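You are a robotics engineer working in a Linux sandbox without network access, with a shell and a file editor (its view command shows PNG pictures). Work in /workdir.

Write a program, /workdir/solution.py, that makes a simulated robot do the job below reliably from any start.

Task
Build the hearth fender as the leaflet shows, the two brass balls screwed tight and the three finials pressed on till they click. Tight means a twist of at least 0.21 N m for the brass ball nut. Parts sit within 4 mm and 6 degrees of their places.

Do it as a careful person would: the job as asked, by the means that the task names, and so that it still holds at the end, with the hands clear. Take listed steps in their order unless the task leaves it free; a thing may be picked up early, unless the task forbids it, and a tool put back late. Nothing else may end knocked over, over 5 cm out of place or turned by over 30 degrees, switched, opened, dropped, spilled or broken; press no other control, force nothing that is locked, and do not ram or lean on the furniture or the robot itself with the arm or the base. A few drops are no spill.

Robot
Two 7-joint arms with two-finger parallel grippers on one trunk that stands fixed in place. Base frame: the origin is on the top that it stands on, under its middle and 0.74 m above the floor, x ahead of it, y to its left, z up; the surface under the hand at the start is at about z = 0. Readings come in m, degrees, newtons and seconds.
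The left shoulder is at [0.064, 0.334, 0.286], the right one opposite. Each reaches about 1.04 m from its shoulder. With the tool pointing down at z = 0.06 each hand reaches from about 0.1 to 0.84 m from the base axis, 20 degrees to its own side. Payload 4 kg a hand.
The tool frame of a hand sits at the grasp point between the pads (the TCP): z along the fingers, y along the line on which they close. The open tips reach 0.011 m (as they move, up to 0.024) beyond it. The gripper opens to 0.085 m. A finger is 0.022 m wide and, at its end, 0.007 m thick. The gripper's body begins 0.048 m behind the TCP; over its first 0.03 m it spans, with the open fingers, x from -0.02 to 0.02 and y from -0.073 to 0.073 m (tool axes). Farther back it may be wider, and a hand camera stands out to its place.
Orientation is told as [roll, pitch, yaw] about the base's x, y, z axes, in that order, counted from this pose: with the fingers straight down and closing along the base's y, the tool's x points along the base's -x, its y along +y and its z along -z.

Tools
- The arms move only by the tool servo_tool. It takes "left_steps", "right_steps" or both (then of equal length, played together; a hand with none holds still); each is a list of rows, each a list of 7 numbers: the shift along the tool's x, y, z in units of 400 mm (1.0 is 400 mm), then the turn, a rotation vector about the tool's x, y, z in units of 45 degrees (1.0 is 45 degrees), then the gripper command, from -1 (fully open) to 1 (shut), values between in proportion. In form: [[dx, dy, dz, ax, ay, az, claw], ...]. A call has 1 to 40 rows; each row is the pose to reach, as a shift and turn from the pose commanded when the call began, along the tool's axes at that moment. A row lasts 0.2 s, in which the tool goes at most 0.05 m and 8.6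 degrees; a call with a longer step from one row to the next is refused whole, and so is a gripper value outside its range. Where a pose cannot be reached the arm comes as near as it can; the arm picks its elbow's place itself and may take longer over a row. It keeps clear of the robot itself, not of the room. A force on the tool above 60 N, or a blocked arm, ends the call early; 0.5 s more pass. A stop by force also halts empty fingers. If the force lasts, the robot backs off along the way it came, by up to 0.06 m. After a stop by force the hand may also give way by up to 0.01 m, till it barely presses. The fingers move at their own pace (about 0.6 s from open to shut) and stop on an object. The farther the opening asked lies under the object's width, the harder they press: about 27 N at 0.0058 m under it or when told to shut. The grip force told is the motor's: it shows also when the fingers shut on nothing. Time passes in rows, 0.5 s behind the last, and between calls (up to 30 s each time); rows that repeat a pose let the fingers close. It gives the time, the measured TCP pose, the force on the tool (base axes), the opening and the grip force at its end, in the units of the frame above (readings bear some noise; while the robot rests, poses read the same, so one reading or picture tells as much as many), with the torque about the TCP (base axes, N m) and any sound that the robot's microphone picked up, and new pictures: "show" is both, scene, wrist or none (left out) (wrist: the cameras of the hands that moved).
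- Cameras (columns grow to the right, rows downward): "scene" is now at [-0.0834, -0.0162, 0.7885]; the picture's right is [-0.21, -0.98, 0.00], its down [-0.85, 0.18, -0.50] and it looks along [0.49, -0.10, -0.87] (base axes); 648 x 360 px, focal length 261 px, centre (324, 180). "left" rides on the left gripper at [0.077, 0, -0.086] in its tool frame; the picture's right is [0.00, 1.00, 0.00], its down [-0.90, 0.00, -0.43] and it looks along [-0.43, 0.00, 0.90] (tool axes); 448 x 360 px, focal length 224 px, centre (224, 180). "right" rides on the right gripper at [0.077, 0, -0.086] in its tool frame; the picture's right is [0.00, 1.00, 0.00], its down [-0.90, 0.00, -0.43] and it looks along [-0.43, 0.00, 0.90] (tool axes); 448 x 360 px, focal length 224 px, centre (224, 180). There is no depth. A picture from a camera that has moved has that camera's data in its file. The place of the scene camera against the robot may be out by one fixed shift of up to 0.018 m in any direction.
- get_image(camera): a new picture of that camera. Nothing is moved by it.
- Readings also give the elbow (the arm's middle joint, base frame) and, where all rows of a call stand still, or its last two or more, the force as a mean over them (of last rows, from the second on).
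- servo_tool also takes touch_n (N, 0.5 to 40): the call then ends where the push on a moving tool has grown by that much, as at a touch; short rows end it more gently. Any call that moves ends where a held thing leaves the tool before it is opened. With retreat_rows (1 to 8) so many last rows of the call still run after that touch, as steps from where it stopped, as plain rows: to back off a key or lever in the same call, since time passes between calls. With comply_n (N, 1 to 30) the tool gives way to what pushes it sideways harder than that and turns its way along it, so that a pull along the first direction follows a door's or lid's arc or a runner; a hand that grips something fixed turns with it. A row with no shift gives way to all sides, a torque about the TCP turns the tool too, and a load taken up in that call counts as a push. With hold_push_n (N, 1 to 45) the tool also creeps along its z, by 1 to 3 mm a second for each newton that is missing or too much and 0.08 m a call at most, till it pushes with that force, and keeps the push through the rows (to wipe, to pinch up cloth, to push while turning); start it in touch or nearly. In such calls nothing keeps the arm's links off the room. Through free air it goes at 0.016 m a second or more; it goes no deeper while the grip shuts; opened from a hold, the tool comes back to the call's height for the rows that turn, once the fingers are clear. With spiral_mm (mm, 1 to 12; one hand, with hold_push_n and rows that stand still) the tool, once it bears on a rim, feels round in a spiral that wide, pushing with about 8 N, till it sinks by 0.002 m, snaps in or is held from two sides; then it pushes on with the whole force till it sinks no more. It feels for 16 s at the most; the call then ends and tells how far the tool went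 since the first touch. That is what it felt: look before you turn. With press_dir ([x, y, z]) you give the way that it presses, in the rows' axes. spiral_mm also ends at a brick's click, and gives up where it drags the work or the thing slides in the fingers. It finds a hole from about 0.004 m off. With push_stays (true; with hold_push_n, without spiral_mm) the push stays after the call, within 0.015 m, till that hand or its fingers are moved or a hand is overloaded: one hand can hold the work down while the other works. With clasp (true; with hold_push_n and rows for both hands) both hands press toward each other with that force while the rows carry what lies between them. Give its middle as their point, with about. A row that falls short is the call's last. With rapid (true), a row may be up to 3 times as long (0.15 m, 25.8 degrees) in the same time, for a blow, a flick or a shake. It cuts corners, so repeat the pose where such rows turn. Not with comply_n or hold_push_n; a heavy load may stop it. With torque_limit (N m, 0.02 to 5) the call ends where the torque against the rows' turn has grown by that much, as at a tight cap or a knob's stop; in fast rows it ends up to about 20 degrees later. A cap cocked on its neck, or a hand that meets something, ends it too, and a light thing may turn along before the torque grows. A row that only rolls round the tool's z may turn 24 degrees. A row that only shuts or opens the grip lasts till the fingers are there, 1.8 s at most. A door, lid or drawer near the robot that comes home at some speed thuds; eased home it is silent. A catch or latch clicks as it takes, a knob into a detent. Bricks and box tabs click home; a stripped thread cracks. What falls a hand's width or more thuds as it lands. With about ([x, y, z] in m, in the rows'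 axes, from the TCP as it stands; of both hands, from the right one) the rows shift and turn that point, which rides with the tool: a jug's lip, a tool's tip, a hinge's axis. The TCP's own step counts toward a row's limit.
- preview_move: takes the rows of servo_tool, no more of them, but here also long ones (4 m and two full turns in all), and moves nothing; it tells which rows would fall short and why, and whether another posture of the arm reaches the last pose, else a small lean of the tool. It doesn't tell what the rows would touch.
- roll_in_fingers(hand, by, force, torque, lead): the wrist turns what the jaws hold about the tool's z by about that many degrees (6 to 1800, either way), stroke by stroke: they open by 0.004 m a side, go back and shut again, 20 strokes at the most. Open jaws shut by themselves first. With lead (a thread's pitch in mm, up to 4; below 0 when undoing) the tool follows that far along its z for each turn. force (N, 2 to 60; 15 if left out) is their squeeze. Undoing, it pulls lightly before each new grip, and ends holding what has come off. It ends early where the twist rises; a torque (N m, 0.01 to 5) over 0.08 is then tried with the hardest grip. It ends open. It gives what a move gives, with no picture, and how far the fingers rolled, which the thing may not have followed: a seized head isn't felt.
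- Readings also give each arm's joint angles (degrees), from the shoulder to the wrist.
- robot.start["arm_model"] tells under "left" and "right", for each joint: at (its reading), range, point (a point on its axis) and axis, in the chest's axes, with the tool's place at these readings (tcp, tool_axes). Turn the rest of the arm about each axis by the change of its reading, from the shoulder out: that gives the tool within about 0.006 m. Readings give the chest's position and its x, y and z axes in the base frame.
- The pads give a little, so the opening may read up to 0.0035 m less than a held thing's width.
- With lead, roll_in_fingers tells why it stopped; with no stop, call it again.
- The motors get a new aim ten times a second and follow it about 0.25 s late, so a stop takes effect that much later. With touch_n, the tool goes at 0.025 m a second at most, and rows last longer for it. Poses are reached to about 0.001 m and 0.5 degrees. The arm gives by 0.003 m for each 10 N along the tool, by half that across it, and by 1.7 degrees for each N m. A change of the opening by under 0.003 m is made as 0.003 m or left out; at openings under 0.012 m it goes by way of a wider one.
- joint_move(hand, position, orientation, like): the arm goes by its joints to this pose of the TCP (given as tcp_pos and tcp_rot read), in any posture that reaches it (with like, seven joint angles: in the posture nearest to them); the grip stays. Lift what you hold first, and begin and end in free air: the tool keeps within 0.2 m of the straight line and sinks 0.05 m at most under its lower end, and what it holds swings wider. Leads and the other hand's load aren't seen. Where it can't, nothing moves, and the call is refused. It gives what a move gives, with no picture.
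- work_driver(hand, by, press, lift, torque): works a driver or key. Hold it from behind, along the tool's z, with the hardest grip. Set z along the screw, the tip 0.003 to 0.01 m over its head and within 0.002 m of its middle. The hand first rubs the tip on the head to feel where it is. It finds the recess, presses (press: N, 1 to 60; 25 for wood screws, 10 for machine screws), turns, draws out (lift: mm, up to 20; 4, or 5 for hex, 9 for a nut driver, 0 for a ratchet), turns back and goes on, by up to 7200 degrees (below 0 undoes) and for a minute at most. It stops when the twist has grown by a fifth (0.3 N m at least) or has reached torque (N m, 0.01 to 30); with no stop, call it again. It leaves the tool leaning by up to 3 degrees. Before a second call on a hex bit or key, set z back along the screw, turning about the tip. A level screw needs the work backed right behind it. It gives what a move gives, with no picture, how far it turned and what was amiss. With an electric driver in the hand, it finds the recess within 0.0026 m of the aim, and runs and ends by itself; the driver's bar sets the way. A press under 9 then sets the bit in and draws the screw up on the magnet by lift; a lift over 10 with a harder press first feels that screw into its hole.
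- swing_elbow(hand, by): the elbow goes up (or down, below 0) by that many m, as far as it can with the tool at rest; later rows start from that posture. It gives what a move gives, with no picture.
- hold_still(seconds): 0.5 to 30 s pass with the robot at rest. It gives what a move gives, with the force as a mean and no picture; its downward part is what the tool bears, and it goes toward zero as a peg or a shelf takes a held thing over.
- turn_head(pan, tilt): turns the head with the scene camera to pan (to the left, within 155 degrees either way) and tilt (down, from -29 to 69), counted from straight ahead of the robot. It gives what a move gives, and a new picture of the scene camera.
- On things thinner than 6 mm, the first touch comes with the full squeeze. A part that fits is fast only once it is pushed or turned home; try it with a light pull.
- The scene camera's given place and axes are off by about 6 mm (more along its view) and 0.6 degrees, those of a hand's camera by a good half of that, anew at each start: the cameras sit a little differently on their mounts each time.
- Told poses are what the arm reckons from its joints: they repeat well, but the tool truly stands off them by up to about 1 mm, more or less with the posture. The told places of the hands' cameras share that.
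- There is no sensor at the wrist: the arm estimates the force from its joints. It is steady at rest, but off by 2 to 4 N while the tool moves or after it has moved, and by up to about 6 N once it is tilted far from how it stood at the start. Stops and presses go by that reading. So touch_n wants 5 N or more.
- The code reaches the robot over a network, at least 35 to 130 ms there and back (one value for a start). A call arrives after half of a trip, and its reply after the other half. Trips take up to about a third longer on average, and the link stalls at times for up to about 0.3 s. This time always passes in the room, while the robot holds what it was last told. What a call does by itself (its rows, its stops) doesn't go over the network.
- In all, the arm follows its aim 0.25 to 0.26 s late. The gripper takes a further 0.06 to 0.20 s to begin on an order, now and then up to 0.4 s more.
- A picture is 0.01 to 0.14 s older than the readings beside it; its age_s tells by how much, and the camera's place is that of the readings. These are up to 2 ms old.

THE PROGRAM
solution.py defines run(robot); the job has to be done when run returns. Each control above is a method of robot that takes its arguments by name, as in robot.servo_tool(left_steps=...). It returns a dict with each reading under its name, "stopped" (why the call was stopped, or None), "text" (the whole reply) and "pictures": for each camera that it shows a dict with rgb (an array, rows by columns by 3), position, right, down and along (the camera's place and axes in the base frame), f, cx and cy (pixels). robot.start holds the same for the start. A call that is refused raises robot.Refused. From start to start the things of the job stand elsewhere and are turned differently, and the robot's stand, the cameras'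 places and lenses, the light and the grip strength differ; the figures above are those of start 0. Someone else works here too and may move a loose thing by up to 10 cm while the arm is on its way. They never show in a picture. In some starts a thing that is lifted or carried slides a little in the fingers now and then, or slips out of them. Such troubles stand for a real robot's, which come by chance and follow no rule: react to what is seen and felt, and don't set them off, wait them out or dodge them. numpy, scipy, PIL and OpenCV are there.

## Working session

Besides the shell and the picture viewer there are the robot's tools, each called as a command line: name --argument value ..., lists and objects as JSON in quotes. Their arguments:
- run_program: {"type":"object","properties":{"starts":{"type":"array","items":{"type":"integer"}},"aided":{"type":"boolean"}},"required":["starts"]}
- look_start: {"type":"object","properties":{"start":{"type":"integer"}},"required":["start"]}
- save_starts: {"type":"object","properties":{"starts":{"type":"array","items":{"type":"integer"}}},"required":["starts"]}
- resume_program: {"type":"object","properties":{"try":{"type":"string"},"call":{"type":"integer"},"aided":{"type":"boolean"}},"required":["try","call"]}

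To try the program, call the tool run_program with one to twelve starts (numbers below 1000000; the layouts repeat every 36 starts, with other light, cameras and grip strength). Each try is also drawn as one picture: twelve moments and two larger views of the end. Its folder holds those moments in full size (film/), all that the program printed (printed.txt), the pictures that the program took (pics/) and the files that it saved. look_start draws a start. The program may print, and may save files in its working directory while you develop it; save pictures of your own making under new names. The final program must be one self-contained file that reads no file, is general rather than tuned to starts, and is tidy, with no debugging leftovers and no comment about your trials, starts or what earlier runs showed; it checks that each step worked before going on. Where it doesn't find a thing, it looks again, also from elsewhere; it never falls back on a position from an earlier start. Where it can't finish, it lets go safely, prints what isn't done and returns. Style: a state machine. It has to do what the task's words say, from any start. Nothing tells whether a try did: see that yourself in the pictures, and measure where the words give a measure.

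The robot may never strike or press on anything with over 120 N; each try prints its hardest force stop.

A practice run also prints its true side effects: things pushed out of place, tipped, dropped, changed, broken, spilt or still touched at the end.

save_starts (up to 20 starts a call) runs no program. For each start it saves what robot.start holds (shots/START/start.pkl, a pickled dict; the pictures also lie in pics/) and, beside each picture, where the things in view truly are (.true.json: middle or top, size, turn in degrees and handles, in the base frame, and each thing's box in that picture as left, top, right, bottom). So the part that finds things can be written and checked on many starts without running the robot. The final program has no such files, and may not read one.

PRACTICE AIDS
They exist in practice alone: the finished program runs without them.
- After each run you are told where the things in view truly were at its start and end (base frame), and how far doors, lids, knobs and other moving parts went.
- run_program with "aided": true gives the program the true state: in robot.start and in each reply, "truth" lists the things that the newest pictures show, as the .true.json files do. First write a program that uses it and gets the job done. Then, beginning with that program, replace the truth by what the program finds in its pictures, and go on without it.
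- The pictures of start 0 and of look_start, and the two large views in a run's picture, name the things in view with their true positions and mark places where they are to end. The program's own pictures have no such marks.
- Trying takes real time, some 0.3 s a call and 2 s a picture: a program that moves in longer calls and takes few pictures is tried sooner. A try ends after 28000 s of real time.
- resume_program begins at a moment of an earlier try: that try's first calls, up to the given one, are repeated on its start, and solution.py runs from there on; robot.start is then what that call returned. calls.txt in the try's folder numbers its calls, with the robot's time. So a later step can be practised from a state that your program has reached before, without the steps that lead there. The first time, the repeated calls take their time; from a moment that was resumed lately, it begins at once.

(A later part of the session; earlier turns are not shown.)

```bash
cd /workdir && cat src/g_sight.py src/f_plans.py
```

```text
# ----------------------------------------------------------------------------- looking

SKYLINE = Thing(Shape("all that may stand on the bench", None, [box((-1000, 1500), (-1500, 1500), (0, 265))]), np.eye(4))
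SURVEY_HEIGHT, NEAR = 0.44, 0.25


class Sight:
    """Takes the cameras where they are needed, and keeps the scene up to date by their pictures."""

    def __init__(self, link, arms):
        self.link, self.arms, self.scene = link, arms, None
        self.out, self.sweeps, self.calibrated = set(arms), 0, False

    def room(self, arm, high, other_posture=None):
        """An arm that is above all things and is to end there stays above them; any other minds each of them."""
        above = Room(arm, [SKYLINE], self.scene, other_posture)
        is_above = min(above.around(group, [arm.tool])[0] for group in arm.spheres()) > 0
        if high and (is_above or not (self.scene and self.scene.things)):
            return above
        return Room(arm, self.scene.things, self.scene, other_posture)

    def park(self, arm):
        if arm in self.out:
            if not arm.travel([arm.parked], self.room(arm, True, arm.other.q)):
                raise Setback(f"the {arm.side} arm finds no way up")
            self.out.discard(arm)

    def go(self, arm, postures, high=False):
        """Move one arm, with the other one parked. Tells whether there was a way."""
        self.park(arm.other)
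        self.out.add(arm)
        return arm.travel(postures, self.room(arm, high))

    def picture(self, arm):
        data = self.link.ask("get_image", camera=arm.side)["pictures"][arm.side]
        robot = arm.in_own_picture() + arm.other.body(arm.other.q) + [Thing(MAST, np.eye(4))]
        return Picture(data, arm.camera, robot, self.scene.bench)

    def find_bench(self):
        camera, pictures = Camera(), []
        robot = [Thing(MAST, np.eye(4))] + [part for arm in self.arms for part in arm.body(arm.q)]
        for pan in (-35, 25):
            pictures.append(Picture(self.link.call("turn_head", pan=pan, tilt=58)["pictures"]["scene"], camera, robot))
            camera.learn(pictures[-1])
        self.scene = Scene(Bench(pictures))

    def views(self, arms, target, count, distance=NEAR, high=False, taken=(), across=None, dip=65):
        """Pictures of a point from different sides, or from above all things; the arm that is out goes first."""
        things, pictures = [SKYLINE] if high else self.scene.things, []
        for _ in range(count):
            poses = [picture.pose for picture in (*taken, *pictures)]
            options = [(cost + 2 * (arm not in self.out), k, arm, q) for arm in arms for k, (cost, q) in enumerate(
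                viewpoints(arm, Room(arm, things, self.scene), target, distance, poses, high, across, dip))]
            for _, _, arm, q in sorted(options, key=lambda option: option[0])[:6]:
                arm.set_fingers(FULL_GAP)
                if self.go(arm, [q], high):
                    pictures.append(self.picture(arm))
                    break
        return pictures

    def sweep(self):
        """Pictures of all of the bench that is in reach; each sweep takes them from other places."""
        bench, pictures = self.scene.bench, []
        offset = 0.618 * self.sweeps % 1
        rows = np.linspace(bench.low[1] + 0.2, bench.high[1] - 0.2, 3) + 0.1 * ((offset + 0.5) % 1 - 0.5)
        columns = np.arange(bench.low[0] + 0.15 - 0.12 * offset, bench.high[0] - 0.05, 0.25)
        points = [np.array([u, v]) @ bench.axes for k, u in enumerate(columns) for v in rows[::(-1) ** k]]
        points = [p for p in points if p[0] > -0.02 and np.hypot(p[0] - 0.1, p[1] * 1.15) < 0.93]
        self.sweeps += 1
        for arm in sorted(self.arms, key=lambda arm: arm not in self.out):
            for point in (p for p in points if (p[1] > 0) == (arm.side == "left")):
                for picture in self.views([arm], point, 1, SURVEY_HEIGHT, high=True):
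                    arm.camera.learn(picture)
                    pictures.append(picture)
        return pictures

    def calibrate(self, pictures, near):
        """Learn how the hands' cameras sit, from views of the base."""
        base, chosen = self.scene.base, []
        for arm in sorted(self.arms, key=lambda arm: arm not in self.out):
            views = best_views(base, [p for p in pictures if p.camera is arm.camera], 4)
            views = [p for p in views if p.shows(p.project(carry(base.pose, BASE.vertices))).mean() > 0.7]
            fresh = (self.views([arm], base.middle, 4) if near
                     else self.views([arm], base.middle, 2 - len(views), SURVEY_HEIGHT, True, views))
            for picture in fresh:
                arm.camera.learn(picture)
            pictures += fresh
            chosen += views + fresh
        adjust([base], chosen, ON_BENCH, (5 if near else 12) * MM, self.scene.without(base),
               cameras=[arm.camera for arm in self.arms])
        for picture in pictures:
            picture.develop()
        self.scene.put_fender(base.pose)
        self.calibrated = near

    def look_at_rack(self, pictures):
        """Add views across the block while a bar is still to be set, and see which bars stand in it."""
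        scene = self.scene
        for rack in scene.of(RACK) if scene.loose(*BARS) or any(map(scene.missing, BARS)) else ():
            pictures += self.views(self.arms, rack.middle + 0.08 * EZ, 2, 0.33, high=True, across=rack.pose[:3, 1])
            scene.read_rack(pictures)

    def survey(self):
        """Look over the whole bench, and closer at all that is in doubt."""
        scene, pictures = self.scene, self.sweep()
        if scene.of(BASE):
            self.find_fender(pictures)
            scene.review(pictures)
        else:
            scene.search([BASE], pictures)
            if not scene.of(BASE):
                return
            self.calibrate(pictures, near=False)
        scene.search(FIXTURES, pictures)
        if scene.of(LEAFLET):
            scene.bench.keep_wall_behind(max(scene.of(LEAFLET), key=lambda leaflet: leaflet.score))
        self.look_at_rack(pictures)
        if not self.calibrated:
            if self.sweeps < 2 and not (scene.of(LEAFLET) and scene.loose(*BARS)):
                return      # the hands go no lower till the tall things are known
            scene.clutter = Clutter(pictures, scene.things)
            self.calibrate(pictures, near=True)
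            scene.review(pictures)
            scene.read_rack(pictures)
        scene.search([*FIXTURES, *PARTS], pictures)
        scene.clutter = Clutter(pictures, scene.things)
        inspected = []
        for _ in range(3):
            fresh = [part for part in scene.loose() if part not in inspected and scene.in_doubt(part)]
            if inspected and not fresh:
                break
            for part in fresh:
                pictures += self.views(self.arms, part.middle, 3 if part.shape in BARS else 2)
            scene.review(pictures)
            scene.search(PARTS, pictures)
            inspected += fresh + [scene.base]
        scene.clutter = Clutter(pictures, scene.things)

    def look_around(self, place):
        """Bring the scene up to date around a place."""
        scene = self.scene
        place = place * (1, 1, 0)
        pictures = self.views(self.arms, place + 0.02 * EZ, 3, 0.33)
        if pictures:
            self.find_fender(pictures)
            scene.review(pictures)
            scene.search([RACK, RING_BLOCK], pictures, place - 0.25, place + 0.25)
            if any(np.linalg.norm(rack.middle - place) < 0.22 for rack in scene.of(RACK)):
                self.look_at_rack(pictures)
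            scene.search(PARTS, pictures, place - 0.25, place + 0.25)
            scene.clutter.carve(pictures)
            scene.clutter.leave_out(scene.things)

    def find_fender(self, pictures):
        """Follow the base if it has been moved."""
        scene = self.scene
        base, before = scene.base, scene.base.pose
        views = best_views(base, pictures, 4)
        if agreement(base, views, scene.things)[1] < 0.7:
            return
        if examine(base, views, scene.things) < SURE:
            others = scene.without(base, *scene.mounted)
            field = Field("iron", pictures, others, scene.bench, base.middle - 0.2, base.middle + 0.2)
            found = max([base] + discover(BASE, 1, field, pictures, others, scene.doubt), key=lambda t: t.score)
            base.pose = found.pose if found.score > SURE / 2 else before
        scene.put_fender(base.pose @ turn(EZ, 180 * (base.pose[:3, 0] @ before[:3, 0] < 0)))

    def check_slot(self, slot):
        """Look at a slot from several sides, and give up its part if that does not sit in it."""
        scene, part = self.scene, slot.part
        pictures = self.views(self.arms, part.middle, 3)
        if pictures:
            self.find_fender(pictures)
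        if not pictures or scene.sits(slot, pictures):
            return True
        slot.part, part.shape = None, kind_of(part, pictures, scene.without(part))
        if examine(part, pictures, scene.things) < SURE / 2:
            scene.things.remove(part)
        return False

    def step_aside(self, arm):
        """Shift the hand to where its camera sees the part in the fingers against the bare bench."""
        scene, load, room = self.scene, arm.load, Room(arm, self.scene.things, self.scene)
        alike = Obstacles([thing for thing in scene.things if thing.shape.tone == load.shape.tone])
        corners, options = carry(load.pose, scattered(load.shape.vertices, 30)), []
        for distance, azimuth in [(0, 0), *itertools.product((0.05, 0.1), range(0, 360, 45))]:
            tool = shift(*distance * heading(azimuth)) @ arm.tool
            eye = carry(tool, CAMERA_MOUNT[:3, 3])
            rays = carry(tool, corners) - eye
            ground = eye + rays * eye[2] / np.maximum(-rays[:, 2:], 1e-3)
            blind = alike.hides(eye, ground, 0.012).any(0) | ~scene.bench.contains(ground)
            blind |= scene.clutter.clearance(ground[:, None], 0.0) < 0.015
            options.append((blind.mean() + 1.5 * distance, len(options), tool))
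        for _, k, tool in sorted(options):
            way = line(arm.tool, tool, 0.02)
            q, reached = arm.chain.follow(arm.q[None], tool)
            if k == 0 or (room.around(np.vstack(arm.spheres()), way).min() > 0.01 and reached[0]
                          and arm.link_clearance(q, room)[0] > 0.012 and arm.can_glide(tool)):
                return k and arm.glide(tool, rest=1)

    def watch_load(self, arm):
        """Fit the pose of the part in the fingers, which may have slid."""
        self.step_aside(arm)
        self.fit_load(arm, self.picture(arm))

    def fit_load(self, arm, picture):
        held, tool = arm.held, arm.tool
        adjust([held], [picture], freedom(0.3, 0.6, 0.3, 0.4, 0.2, 0.5), 2 * MM, self.scene.things, tool)
        arm.load.pose = inverse(tool) @ held.pose

    def watch_fender(self, arm, picture, guides):
        """Fit the fender by the parts that guide the one in the fingers. Tells whether it is still there."""
        scene = self.scene
        base, start, others = scene.base.pose, guides[0].pose, scene.without(*guides) + [arm.held]
        adjust(guides, [picture], freedom(3, 3, 0.3, 0.2, 0.2, 1.5), 3 * MM, others)
        scene.put_fender(guides[0].pose @ inverse(start) @ base if support(guides, picture, others) > 0.35 else base)
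        filled, pixels = pixel_sums(scene.base, picture, scene.without(scene.base) + [arm.held])[:2]
        return pixels < 150 or filled > 0.55 * pixels
# ----------------------------------------------------------------------------- plans

APPROACH, TIP_ROOM = 0.07, 1.5 * MM
FROM_ABOVE = pose(TOOL_DOWN)
BALANCE = 92 * MM       # a bar's centre of mass, over its foot


@functools.cache
def twins(shape):
    """The turns that leave a part looking the same."""
    if shape in RAILS:
        turns = [np.eye(4), turn(EZ, 180)]
        return np.array(turns + [t @ shift(z=RAIL_THICKNESS) @ turn(EX, 180) for t in turns if shape is BRASS])
    turns = [turn(EZ, a) for a in range(0, 360, 90 if shape in BARS else 15)]
    return np.array(turns + [t @ turn(EX, 180) for t in turns if shape is RING])


def levelled(shape, at):
    """The pose of a lying part, rolled about its axis till its y axis is level."""
    if shape in RAILS or abs(at[2, 2]) > 0.97:
        return at
    return aimed(at[:3, 2], -EZ, at[:3, 3])


class Hold:
    """A way to hold a part: the point between the pads with the tool's axes, and how deep it lies in the fingers."""

    def __init__(self, frame, width, depth, cost, lever=0.0):
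        self.frame, self.width, self.depth, self.cost, self.lever = frame, width * MM, depth * MM, cost, lever
        self.tool = frame @ shift(z=self.depth - tip_reach(self.width))

    def clears(self, shape):
        """Whether only the pads touch the part."""
        hand = Obstacles([Thing(hand_shape(round(self.width / MM) + 3), self.tool)])
        return hand.clearance(shape.spheres[None, :, :3], shape.spheres[:, 3])[0] > 0


@functools.cache
def holds(shape):
    def leaning(x, z, *leans):
        return [(shift(x * MM, 0, z * MM) @ turn(EY, lean) @ FROM_ABOVE, abs(lean))
                for lean in sorted({*leans, *(-np.array(leans))})]

    some = 0, 15, 25, 35, 45, 55, 65
    if shape in BARS:
        spots = [(160, 19, 0), (166, 12, 0.2), (140, 14, 0.3), (90 if shape is POST else 115, 11, 0.5), (42, 11, 2)]
        ways = [Hold(frame, 12, depth, cost, abs(z * MM - BALANCE))
                for z, depth, cost in spots for frame, _ in leaning(0, z, *some, 75, 90, 110)]
    elif shape in RAILS:
        ways = [Hold(frame, 26 if shape is CHANNEL else 24, 6, abs(x) / 30 + lean / 20)
                for x in (0, 15, -15, 30, -30) for frame, lean in leaning(x, 7, *some[:4])]
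    elif shape is RING:
        ways = [Hold(turn(EX, 90) @ shift(z=RING_RADIUS) @ FROM_ABOVE, 12, depth, cost)
                for depth, cost in ((24, 0), (14, 0.4))]
        ways += [Hold(frame, 47, 8, 1) for frame, _ in leaning(0, 0, *some, 75, 90)]
    else:
        height, width = (BALL_MIDDLE, 31) if shape is NUT else (BUD_BELLY, 24)
        ways = [Hold(frame, width, 10, 0) for frame, _ in leaning(0, height / MM, *some, 75, 90, 115, 135)]
    return [hold for hold in ways if hold.clears(shape)]


def awkwardness(tools):
    """The cost of leaning a tool, and of tilting the line on which its fingers close."""
    lean, tilt = angle(tools[..., :3, 2], -EZ), np.abs(tools[..., 2, 1])
    return np.where((lean < 93) & (tilt < 0.75), (lean / 48) ** 2 + 5 * tilt, np.inf)


def off_the_bench(tool, width):
    """The tool, raised where its finger tips would meet the bench."""
    side = width / 2 + 14 * MM
    corners = list(itertools.product((-11 * MM, 11 * MM), (-side, side), [tip_reach(width)]))
    return shift(z=max(0.0, TIP_ROOM - carry(tool, corners)[:, 2].min())) @ tool


class Reach:
    """The straight stretches of an arm from free air to a part and back, with the fingers' opening."""

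    def __init__(self, arm, poses, postures, opening, cost):
        self.arm, self.poses, self.postures, self.opening, self.cost = arm, poses, postures, opening, cost


class Station:
    """A pose of a part, from which it is lifted by rise or to which it is lowered."""

    def __init__(self, planner, shape, at, rise, taking):
        self.planner, self.shape, self.pose, self.rise, self.taking = planner, shape, at, rise, taking
        self.reaches = {}

    def grips(self):
        """The ways to take the part here, the easiest first: (cost, hold, tool in the part's frame)."""
        found, lying = [], np.hypot(*self.pose[:2, 2])
        for hold in (h for h in holds(self.shape) if h.lever * lying < 0.052):
            tools = self.pose @ twins(self.shape) @ hold.tool
            for tool, cost in zip(tools, awkwardness(tools)):
                if cost < 4:
                    raised = off_the_bench(tool, hold.width)
                    bite = hold.depth + (raised[2, 3] - tool[2, 3]) * tool[2, 2]
                    if bite > 2.5 * MM and raised[2, 3] - tool[2, 3] < 8 * MM:
                        cost += hold.cost + 40 * hold.lever * lying + max(0, 1 - bite / (5 * MM))
                        found.append((cost, hold, inverse(self.pose) @ raised))
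        return sorted(found, key=lambda grip: grip[0])

    def reach(self, arm, tool, width):
        key = arm.side, np.round(tool[:3] * 2000).astype(int).tobytes()
        if key not in self.reaches:
            self.reaches[key] = self.solve(arm, tool, width)
        return self.reaches[key]

    def solve(self, arm, tool, width):
        poses = [tool @ shift(z=-APPROACH), tool, shift(z=self.rise) @ tool][::1 if self.taking else -1]
        if not all(arm.chain.spans(p) for p in poses) or self.planner.shuns(arm, tool):
            return None
        room, need = self.planner.rooms[arm], self.planner.margin
        upward = [shift(z=z) @ tool for z in (0, 0.012, 0.028, *np.arange(0.05, self.rise, 0.03))]
        backward = [tool @ shift(z=-back) for back in (0, 0.012, 0.028, 0.048, APPROACH)]
        shut = room.around(hand_shape(round(width / MM)).spheres, upward).min()
        openings = []
        for k, play in enumerate(((24, 14, 8) if self.taking else (16, 8)) if shut > need else ()):
            free = min(shut, room.around(hand_shape(round(width / MM) + play).spheres, backward).min())
            if free > need:
                openings.append((0.3 * k + max(0, 1 - free / (8 * MM)), width + play * MM))
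        if not openings:
            return None
        way = poses[:1] + [p for a, b in zip(poses, poses[1:]) for p in line(a, b, 0.08)]
        postures, strain = arm.postures_along(way, room)
        if not len(postures):
            return None
        cost, opening = min(openings)
        return Reach(arm, poses, postures, opening, cost + strain)

    def leaving(self, arm, grip, width, limit=np.inf):
        """The best reach that leaves the part here, held with this tool pose in its frame: (cost, reach, twin)."""
        tools, best = self.pose @ twins(self.shape) @ grip, None
        costs = awkwardness(tools)
        for k in np.argsort(costs):
            if not costs[k] < limit:
                break
            reach = self.reach(arm, tools[k], width)
            if reach and costs[k] + reach.cost < limit:
                best = costs[k] + reach.cost, reach, twins(self.shape)[k]
                limit = best[0] - 0.1
        return best


class Move:
    """A part's way from where it lies to a goal, which is a slot of the fender or a place to regrip it."""

    def __init__(self, part, hold, grip, pick, goal, cost):
        self.part, self.hold, self.grip, self.pick, self.goal, self.cost = part, hold, grip, pick, goal, cost
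        self.arm, self.slot, self.tries = pick.arm, None, 0

    @property
    def is_held(self):
        return -5 * MM < self.arm.gap - self.hold.width < 6 * MM

    @property
    def entry(self):
        """So high over its goal the part meets what it goes into or onto."""
        in_rack = self.part.shape in BARS and self.goal[2, 2] > 0.9
        return self.slot.entry if self.slot else (RACK_TOP - RACK_FLOOR) * in_rack


class Planner:
    """Plans the moves of one part, with a margin around the hand. It avoids the reaches that have failed."""

    def __init__(self, scene, arms, part, failed, margin=3 * MM):
        self.scene, self.arms, self.part, self.failed, self.margin = scene, arms, part, failed, margin
        self.others = scene.without(part)
        part.pose = levelled(part.shape, part.pose)
        self.rooms = {arm: Room(arm, self.others, scene) for arm in arms}

    def shuns(self, arm, tool):
        return any(other is arm and np.less(apart(tool, at), (0.01, 8)).all() for other, at in self.failed)

    def station(self, at, taking):
        """A pose on the bench or in the bar block."""
        upright = self.part.shape in BARS and at[2, 2] > 0.9
        return Station(self, self.part.shape, levelled(self.part.shape, at), 0.07 if upright else 0.055, taking)

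    def start(self):
        return self.station(self.part.pose, True)

    def seat(self, slot):
        return Station(self, slot.shape, self.scene.seat(slot), slot.rise, False)

    @staticmethod
    def suits(slot, hold):
        """Nuts are turned about the tool's axis; rings go between the bars only when held by their faces."""
        if slot.shape is NUT:
            return hold.frame[2, 2] < -0.999
        return slot.shape is not RING or hold.width < 0.02

    def transfer(self, start, end, slot=None, limit=9.0):
        """The best move between two stations."""
        grips = [(cost + awkwardness(end.pose @ twins(end.shape) @ grip).min(), cost, hold, grip)
                 for cost, hold, grip in start.grips if slot is None or self.suits(slot, hold)]
        best = None
        for least, cost, hold, grip in sorted(grips, key=lambda g: g[0]):
            if least + 0.8 > limit:
                break
            for arm in self.arms:
                pick = start.reach(arm, start.pose @ grip, hold.width)
                put = pick and end.leaving(arm, grip, hold.width, limit - cost - pick.cost)
                if put:
                    limit = cost + pick.cost + put[0]
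                    best = Move(self.part, hold, grip, pick, end.pose, limit)
                    best.slot = slot
        return best

    def can_take(self):
        return any(self.start.reach(arm, self.start.pose @ grip, hold.width)
                   for _, hold, grip in self.start.grips for arm in self.arms)

    def free_spots(self):
        """Roomy places on the bench that lie well for both arms, or for one of them."""
        grid = np.stack(np.meshgrid(np.arange(0.1, 0.8, 0.025), np.arange(-0.7, 0.7, 0.025), 0.0), -1).reshape(-1, 3)
        grid = grid[self.scene.bench.contains(grid, 0.08)]
        stalks = grid[:, None] + np.outer((0.015, 0.06, 0.12), EZ)
        free = np.minimum(Obstacles(self.others + [Thing(MAST, np.eye(4))]).clearance(stalks, np.zeros(3), 0.1),
                          self.scene.clutter.clearance(stalks, np.zeros(3), 0.1))
        stretch = [np.abs(np.linalg.norm((grid - arm.chain.shoulder)[:, :2], axis=1) - 0.47) for arm in self.arms]
        costs, spots = [np.where(free > 0.04, s - 2 * free, np.inf) for s in (np.max(stretch, 0), *stretch)], []
        for cost in costs * 4:
            if np.isfinite(cost.min()):
                spots.append(grid[cost.argmin()])
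                for other in costs:
                    other[np.linalg.norm(grid - spots[-1], axis=1) < 0.07] = np.inf
        return spots

    def resting_places(self, any_way=False):
        """Groups of poses in which the part can be set down."""
        shape = self.part.shape
        if shape in BARS:
            holes = [Thing(shape, rack.pose @ shift(x * MM, 0, RACK_FLOOR))
                     for rack in self.scene.of(RACK) for x in RACK_PLACES]
            yield [hole.pose for hole in holes if not blockers(hole, 0.07, self.scene.loose(), self.part)]
        steady = [rest for rest in rests(shape) if (shape not in BARS or rest[2, 2] < 0.5)]
        room = self.rooms[self.arms[0]]
        for spot in self.free_spots():
            poses = [shift(*spot) @ turn(EZ, yaw) @ rest for rest in steady[:2 if shape is FINIAL or any_way else 1]
                     for yaw in range(0, 360, 30 if abs(rest[2, 2]) < 0.9 or shape in RAILS else 360)]
            lifted = [shift(z=0.02) @ at for at in poses]
            yield [at for at, free in zip(poses, room.around(shape.spheres, lifted))
                   if free > 0.015 and self.scene.bench.contains(carry(at, shape.vertices), 0.04).all()]

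    def direct(self, slot):
        return self.transfer(self.start, self.seat(slot), slot)

    def by_regrip(self, slot):
        """The first of two moves, between which the part is set down. Without a slot, a move out of the way."""
        seat, best, limit = slot and self.seat(slot), None, 16.0
        for places in self.resting_places() if self.can_take() else ():
            for at in (p for p in places if not np.less(apart(p, self.part.pose), (0.03, 20)).all()):
                second = seat and self.transfer(self.station(at, True), seat, slot, min(7.0, limit - 2))
                rest = second.cost if second else 0
                first = (second or not slot) and self.transfer(self.start, self.station(at, False), None, limit - rest)
                if first:
                    best, limit = first, first.cost + rest
            if best:
                break
        return best


def blockers(thing, rise, loose, itself):
    """The loose parts that a thing would meet on its way straight up."""
    way = np.array([shift(z=z) @ thing.pose for z in np.arange(0.01, rise, 0.008)])
    spheres = thing.shape.spheres
    return [other for other in loose if other is not itself
            and Obstacles([other]).clearance(carry(way, spheres[:, :3]), spheres[:, 3]).min() < -3 * MM]


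def viewpoints(arm, room, target, distance, taken, steep, across, best_dip):
    """Postures from which the hand's camera sees a point, the best first; they differ from the camera poses taken.

    With steep, the distance is the camera's height, and it looks straight down or else aslant along across.
    """
    options = []
    for azimuth, dip in itertools.product(range(0, 360, 30), (90, 72, 55, 108, 125) if steep else (80, 60, 45, 110)):
        cos, sin = np.cos(np.radians(dip)), np.sin(np.radians(dip))
        view, down = cos * heading(azimuth) - sin * EZ, sin * heading(azimuth) + cos * EZ
        camera = aimed(view, np.cross(down, view), target - view * distance / (sin if steep else 1)) @ turn(EX, -14)
        tool = camera @ inverse(CAMERA_MOUNT)
        if not arm.chain.spans(tool) or room.around(arm.spheres()[0], [tool])[0] < 0.025:
            continue
        postures, cost = arm.postures_along([tool], room)
        if len(postures):
            cost += 0.4 * np.abs(postures[0] - arm.q).max()
            if steep:
                cost += abs(90 - dip) / 15 if across is None else 12 * max(0, 0.48 - abs(view @ across))
            else:
                cost += abs(dip - best_dip) / 40 + 4 * room.screens(camera[:3, 3], target - 0.03 * view)
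            for other in taken:
                cost += 3 * max(0, 1 - angle(view, target - other[:3, 3]) / 45)
                cost += 2 * max(0, 1 - apart(camera, other)[1] / 100)
            options.append((cost, len(options), postures[0]))
    return [(cost, q) for cost, _, q in sorted(options)]
```

```bash
cd /workdir && cat src/d_scene.py src/e_arm.py
```

```text
# ----------------------------------------------------------------------------- the fender and the scene

PIN_TOP = SOCKET_FLOOR + BAR_LENGTH
CHANNEL_SEAT, BRASS_SEAT = SOCKET_FLOOR + COLLAR, SOCKET_FLOOR + SHOULDER


class Slot:
    """The place of one part in the fender."""

    def __init__(self, step, shape, x, z, lowest=0.0):
        self.step, self.shape, self.part = step, shape, None
        self.at = shift(x * MM, 0, z) @ turn(EX, 90 * (shape is RING))
        self.entry = (BASE_TOP if shape in BARS else PIN_TOP) - z + lowest     # over its seat, it meets the fender here
        self.rise = PIN_TOP - z + lowest + 0.03                                # and is well clear of all of it here


def fender_slots():
    """The steps of the leaflet."""
    top = BRASS_SEAT + RAIL_THICKNESS
    return ([Slot(2, POST, x, SOCKET_FLOOR) for x in (-120, 120)]
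            + [Slot(3, KNUCKLED if x == 0 else TWISTED, x, SOCKET_FLOOR) for x in (0, -60, 60)]
            + [Slot(4, CHANNEL, 0, CHANNEL_SEAT)]
            + [Slot(5, RING, x, CHANNEL_SEAT + RAIL_THICKNESS + RING_RADIUS, RING_RADIUS) for x in (-30, 30, -90, 90)]
            + [Slot(6, BRASS, 0, BRASS_SEAT)]
            + [Slot(7, NUT, x, top) for x in (-120, 120)]
            + [Slot(8, FINIAL, x, top) for x in (0, -60, 60)])


class Scene:
    """What is known to be where. A part in the fingers is not among its things."""

    def __init__(self, bench):
        self.bench, self.things, self.clutter = bench, [], Clutter()
        self.slots, self.phantoms = fender_slots(), []

    def of(self, *shapes):
        return [thing for thing in self.things if thing.shape in shapes]

    def without(self, *things):
        return [thing for thing in self.things if thing not in things]

    @property
    def base(self):
        return self.of(BASE)[0]

    @property
    def mounted(self):
        return [slot.part for slot in self.slots if slot.part]

    def loose(self, *shapes):
        return [thing for thing in self.of(*(shapes or PARTS)) if thing not in self.mounted]

    def missing(self, shape):
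        return {**FIXTURES, **PARTS}[shape] - len(self.of(shape))

    def seat(self, slot):
        return self.base.pose @ slot.at

    def put_fender(self, at):
        """Set the base flat on the bench at this pose, with all that is built on it."""
        self.base.pose = aimed(EZ, at[:3, 0], at[:3, 3] * (1, 1, 0))
        for slot in self.slots:
            if slot.part:
                slot.part.pose = self.seat(slot)

    def mount(self, slot, part):
        slot.part, part.pose = part, self.seat(slot)
        self.things.append(part)

    def doubt(self, thing):
        """Another job's hardware lies beyond the bar block; the bench's edge or a close look may speak against a thing."""
        doubt = 0.4 * sum(p.shape is thing.shape and np.linalg.norm(p.middle - thing.middle) < 0.012
                          for p in self.phantoms)
        doubt += 0.3 * (not self.bench.contains(thing.middle, 0.04))
        if thing.shape in ROUND and self.of(RACK):
            way = (self.of(RACK)[0].middle - self.base.middle) * (1, 1, 0)
            doubt += 0.25 * ((thing.middle - self.base.middle) @ way > way @ way)
        return doubt

    def search(self, shapes, pictures, low=(-0.15, -0.95), high=(1.15, 0.9)):
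        """Add what the pictures show of the missing things of these shapes."""
        for shape in shapes:
            if self.missing(shape):
                field = Field(shape.tone, pictures, self.things, self.bench, low, high)
                self.things += discover(shape, self.missing(shape), field, pictures, self.things, self.doubt)

    def read_rack(self, pictures):
        """Tell anew which bars stand in the block, if the pictures show that."""
        for rack in self.of(RACK):
            views = side_views(rack, pictures)
            if views:
                self.things = [thing for thing in self.things if not self.stands_in_rack(thing)]
                self.things += bars_in_rack(rack, {kind: self.missing(kind) for kind in BARS}, views, self.things)

    def stands_in_rack(self, thing):
        return thing.shape in BARS and thing.pose[2, 2] > 0.95 and any(
            rack.shape.distance(carry(inverse(rack.pose), thing.pose[None, :3, 3]))[0] < 0 for rack in self.of(RACK))

    def in_doubt(self, part):
        """Whether a part is poorly seen, lies on something or lies among unknown things."""
        if self.stands_in_rack(part):
            return False
        spheres = part.shape.spheres
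        crowded = self.clutter.clearance(carry(part.pose[None], spheres[:, :3]), spheres[:, 3])[0] < 0.02
        return crowded or part.score < (0.6 if part.shape in RAILS else 0.85) or nearest_rest(part)[1] > MM

    def sits(self, slot, pictures):
        """Whether the pictures show a slot's part in its place."""
        trial, others = Thing(slot.shape, self.seat(slot)), self.without(slot.part)
        adjust([trial], pictures, freedom(2, 2, 2, 3, 3, 4 if slot.shape is RING else 1), 2.5 * MM, others)
        return (np.linalg.norm(trial.middle - slot.part.middle) < 4.5 * MM
                and angle(trial.pose[:3, 2], slot.part.pose[:3, 2]) < 6
                and likeness(trial, pictures, others)[0] > 0.5 and kind_of(trial, pictures, others) is slot.shape)

    def review(self, pictures):
        """Fit the known things anew where the pictures show them well, and forget those that are gone."""
        standing = [thing for thing in self.things if self.stands_in_rack(thing)]
        for thing in self.without(self.base, *self.mounted, *standing):
            views, before = best_views(thing, pictures, 4), thing.pose
            if agreement(thing, views, self.things)[1] < 1.2:
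                continue
            riders = standing if thing.shape is RACK else []
            if examine(thing, views, self.things) < (SURE if thing.shape in PARTS else SURE / 2):
                self.things = self.without(thing, *riders)
                self.phantoms += [thing] * (thing.shape in PARTS)
            for bar in riders:
                bar.pose = thing.pose @ inverse(before) @ bar.pose
# ----------------------------------------------------------------------------- arms

TOOL_DOWN = np.diag([-1.0, 1.0, -1.0])
CAMERA_MOUNT = pose(np.column_stack([EY, unit((-0.9027, 0, -0.4302)), unit((-0.4302, 0, 0.9027))]),
                    (0.077, 0, -0.086))
HOVERING = np.radians([0, -6, 0, 58, 0, 110, 0])
LINK_RADIUS, ELBOW_RADIUS = 0.058, 0.068
ROBOT_MARGIN, WIDE, NARROW = 0.02, 0.038, 0.018


class Room:
    """What a moving arm has to keep clear of; the other arm counts as parked unless its posture is given."""

    def __init__(self, arm, things, scene=None, other_posture=None):
        self.things, self.scene = Obstacles([*things, *(scene.bench.walls if scene else ())]), scene
        other = arm.other.body(arm.other.parked if other_posture is None else other_posture)
        self.body = Obstacles([Thing(MAST, np.eye(4)), Thing(HEAD, np.eye(4))] + other)
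        self.column = Obstacles(arm.body(arm.q)[:1])

    def clearance(self, centres, radii, own_column=True):
        free = np.minimum(self.things.clearance(centres, radii), (centres[..., 2] - radii).min(1) + 3 * MM)
        for body in (self.body, self.column)[:1 + own_column]:
            free = np.minimum(free, body.clearance(centres, radii, 0.04 + ROBOT_MARGIN) - ROBOT_MARGIN)
        return np.minimum(free, self.scene.clutter.clearance(centres, radii)) if self.scene else free

    def screens(self, eye, point):
        return (any(solids.hides(eye, point[None]).any() for solids in (self.things, self.body, self.column))
                or self.scene.clutter.clearance(np.linspace(point, eye, 20)[None], 0.008)[0] < 0)

    def around(self, spheres, poses):
        return self.clearance(carry(np.array(poses), spheres[:, :3]), spheres[:, 3])


class Arm:
    """One arm: its readings, its plans in joint space and its moves."""

    def __init__(self, link, side):
        self.link, self.side, self.other = link, side, None
        start = link.reply
        self.chain = Chain(start["arm_model"][side],
                           pose(np.array(start["chest axes"]).T, start["chest position"]))
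        upright = np.radians([[0, -20, swing, 60, 0, 60, 0] for swing in (-12, 12)])
        self.parked = upright[np.abs(self.chain.forward(upright)[0][:, 1, 3]).argmin()]     # leaning inward
        self.camera = Camera()
        self.opening = FULL_GAP
        self.load = None            # the thing in the fingers, with its pose in the tool frame

    def reading(self, name):
        return np.array(self.link.reply[f"{self.side}_{name}"], float)

    @property
    def tool(self):
        turned = Rotation.from_euler("xyz", self.reading("tcp_rot"), degrees=True).as_matrix()
        return pose(turned @ TOOL_DOWN, self.reading("tcp_pos"))

    @property
    def q(self):
        return np.radians(self.reading("joint angles"))

    @property
    def gap(self):
        return float(np.clip(self.reading("finger_gap"), 0, FULL_GAP))

    @property
    def held(self):
        return Thing(self.load.shape, self.tool @ self.load.pose)

    def body(self, q):
        """Column, upper arm, forearm and hand in a posture."""
        tools, points, _ = self.chain.forward(q[None])
        shoulder, elbow, wrist = points[0, [1, 3, 5]] / MM
        links = [strut(self.chain.shoulder / MM * (1, 1, 0), self.chain.shoulder / MM + 50 * EZ, 50)]
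        links += [strut(a - 45 * unit(b - a), b + 45 * unit(b - a), LINK_RADIUS / MM)
                  for a, b in ((shoulder, elbow), (elbow, wrist))]
        return ([Thing(Shape("link", None, [link]), np.eye(4)) for link in links]
                + [Thing(hand_shape(round(FULL_GAP / MM)), tools[0])])

    def in_own_picture(self):
        solids = hand_shape(round(self.gap / MM)).solids
        return self.body(self.q)[:3] + [Thing(Shape("fingers", None, solids[:2] + solids[6:]), self.tool)]

    # ---- planning

    def link_clearance(self, q, room):
        """The free room around upper arm and forearm, and between upper arm and hand."""
        tools, points, _ = self.chain.forward(q)
        shoulder, elbow, wrist = (points[:, j, None] for j in (1, 3, 5))
        shares = np.linspace(0, 1, 7)[:, None]
        upper, fore = shoulder + shares * (elbow - shoulder), elbow + shares * (wrist - elbow)
        radii = np.where(np.arange(11) == 4, ELBOW_RADIUS, LINK_RADIUS)
        free = room.clearance(np.hstack([upper[:, 2:], fore[:, 1:]]), radii, own_column=False)
        hand = carry(tools, [(0, 0, -0.2), (0.05, 0, -0.15), (0.05, 0, -0.09), (0, 0, -0.06)])
        folded = np.linalg.norm(hand[:, :, None] - upper[:, None], axis=-1).min((1, 2)) - 0.125
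        return np.minimum(free, folded)

    def postures_along(self, poses, room):
        """Postures at the first pose from which the arm follows all of them, the best first; and its cost."""
        first = self.chain.postures(poses[0])
        q = first = first[first[:, 5] > 0]
        cost = np.zeros(len(q))
        for target in poses:
            if not len(q):
                break
            moved, reached = self.chain.follow(q, target, 3)
            slack, free = np.degrees(self.chain.slack(moved)), self.link_clearance(moved, room)
            good = reached & (slack > 4) & (free > 0.012) & (np.abs(moved - q).max(1) < 0.6)
            strain = np.maximum(0, 1 - slack / 20) + np.maximum(0, 1 - free / 0.04)
            first, q, cost = first[good], moved[good], np.maximum(cost, strain)[good]
        if not len(q):
            return q, np.inf
        elbow = self.chain.forward(q)[1][:, 3] - self.chain.shoulder
        cost = cost + 2.5 * (0.42 - elbow[:, 2]) + 0.25 * np.abs(first[:, [2, 4]]).sum(1)
        cost = cost + 0.1 * np.abs(first - self.q).max(1)
        return first[np.argsort(cost)], cost.min()

    def spheres(self):
        """The hand and its load, each as spheres in the tool frame."""
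        groups = [hand_shape(round(self.gap / MM)).spheres]
        if self.load:
            load = self.load.shape.spheres
            groups.append(np.column_stack([carry(self.load.pose, load[:, :3]), load[:, 3]]))
        return groups

    def route(self, goal, room, margin):
        """Postures on the way to the goal, with free straight moves in joint space between them."""
        groups = self.spheres()
        margins = np.array([NARROW, margin, max(margin, 0.028)][:1 + len(groups)])

        def clearance(q):
            poses = self.chain.forward(q)[0]
            return np.column_stack([self.link_clearance(q, room), *(room.around(group, poses) for group in groups)])

        nodes = [self.q, goal, HOVERING, (self.q + goal) / 2]
        for q in (nodes[0], nodes[1], nodes[3]):
            tool = self.chain.forward(q[None])[0][0]
            inward = unit((self.chain.shoulder - tool[:3, 3]) * (1, 1, 0))
            for rise, pull in ((0.07, 0), (0.15, 0), (0.26, 0), (0.08, 0.08), (0.2, 0.15), (0.12, -0.12)):
                raised, reached = self.chain.follow(q[None], shift(*(rise * EZ + pull * inward)) @ tool, 7)
                if reached[0] and self.chain.slack(raised)[0] > 0.03:
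                    nodes.append(raised[0])
        for swing in (-0.7, 0.7):
            nodes += [np.array([swing, *HOVERING[1:6], roll]) for roll in (self.q[6], goal[6])]
        nodes = np.array(nodes)
        tools, free = self.chain.forward(nodes)[0], clearance(nodes)

        def is_free(a, b):
            span = np.abs(nodes[b] - nodes[a]).max()
            length = max(span * 0.35, np.linalg.norm(tools[b, :3, 3] - tools[a, :3, 3]))
            shares = np.linspace(0, 1, int(length / 0.02) + 3)[1:-1, None]
            widening = 5 * margins * length
            need = np.minimum(free[a] + widening * shares, free[b] + widening * (1 - shares))
            need, way = np.minimum(need - MM, margins), nodes[a] + shares * (nodes[b] - nodes[a])
            return all((clearance(way[k::3]) >= need[k::3]).all() for k in range(min(3, len(way))))

        usable = [k for k in range(1, len(nodes)) if k == 1 or (free[k] > margins).all()]
        effort = np.abs(nodes[:, None] - nodes).max(-1) + 0.3
        queue, done = [(0.0, 0.0, (0,))], set()
        while queue:
            _, spent, way = heapq.heappop(queue)
            last = way[-1]
            if last in done or (len(way) > 1 and not is_free(way[-2], last)):
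                continue
            if last == 1:
                return nodes[list(way[1:])]
            done.add(last)
            for k in usable:
                total = spent + effort[last, k]
                heapq.heappush(queue, (total + (k != 1) * effort[k, 1], total, way + (k,)))
        return None

    # ---- moving

    def travel(self, postures, room):
        """Go to one of these postures, in short legs where it is narrow. Tells whether there was a way."""
        for goal, (margin, leg) in itertools.product(postures[:8], ((WIDE, 75), (NARROW, 22))):
            way = self.route(goal, room, margin)
            if way is not None and all(self.jump(q, leg) for q in way):
                return True
        return False

    def jump(self, goal, leg, halvings=5):
        """Move by the joints, at most so many degrees at a time, so that the robot takes the straight way."""
        span = np.degrees(np.abs(goal - self.q))
        if span.max() < 0.3:
            return True
        if span[:6].max() < leg:
            tool = self.chain.forward(goal[None])[0][0]
            angles = Rotation.from_matrix(tool[:3, :3] @ TOOL_DOWN).as_euler("xyz", degrees=True)
            with contextlib.suppress(self.link.refused):
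                reply = self.link.call("joint_move", hand=self.side, position=tool[:3, 3].tolist(),
                                       orientation=angles.tolist(), like=np.degrees(goal).tolist())
                if reply["stopped"]:
                    raise Setback(f"the {self.side} arm was stopped on its way: {reply['stopped']}")
                return apart(self.tool, tool)[0] < 0.01
        return (halvings > 0 and span.max() > 10
                and self.jump((self.q + goal) / 2, leg, halvings - 1) and self.jump(goal, leg, halvings - 1))

    def rows(self, poses):
        here, claw = inverse(self.tool), float(np.clip(1 - 2 * self.opening / FULL_GAP, -1, 1))
        steps = [here @ target for target in poses]
        return {self.side + "_steps": [[*(s[:3, 3] / 0.4).tolist(), *(rotvec(s[:3, :3]) / (np.pi / 4)).tolist(), claw]
                                       for s in steps]}

    def play(self, poses, **options):
        return self.link.call("servo_tool", **self.rows(poses), **options)

    def glide(self, target, step=0.02, rest=0, **options):
        """Move the tool on a straight line and stay there for some rows. Tells whether nothing stopped it."""
        poses = line(self.tool, target, step) + [target] * rest
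        return not any(self.play(poses[k:k + 40], **options)["stopped"] for k in range(0, len(poses), 40))

    def rub(self, force, shifts, **options):
        """Push straight down with a force, and shift the tool sideways by each of some vectors meanwhile."""
        here = self.tool
        self.play([shift(*way[:2]) @ here for way in shifts], hold_push_n=force, press_dir=(-here[2, :3]).tolist(), **options)

    def press(self, force, rows=5, **options):
        self.rub(force, np.zeros((rows, 3)), **options)

    def can_glide(self, *targets):
        """Whether the robot itself finds these poses in reach, one after the other."""
        reply = self.link.ask("preview_move", **self.rows(targets))
        return "fall short" not in reply["text"]

    def set_fingers(self, opening):
        self.opening = float(np.clip(opening, 0, FULL_GAP))
        if abs(self.gap - self.opening) > 2 * MM:
            self.play([self.tool] * 2)


class Link:
    """The robot's controls, with the newest readings and what was heard."""

    def __init__(self, robot):
        self.robot, self.refused, self.reply = robot, robot.Refused, robot.start
        self.sounds = ""

    def ask(self, control, **arguments):
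        return getattr(self.robot, control)(**arguments)

    def call(self, control, **arguments):
        self.reply = self.ask(control, **arguments)
        self.sounds += " ".join(row for row in self.reply["text"].splitlines() if row.startswith("heard"))
        return self.reply
```

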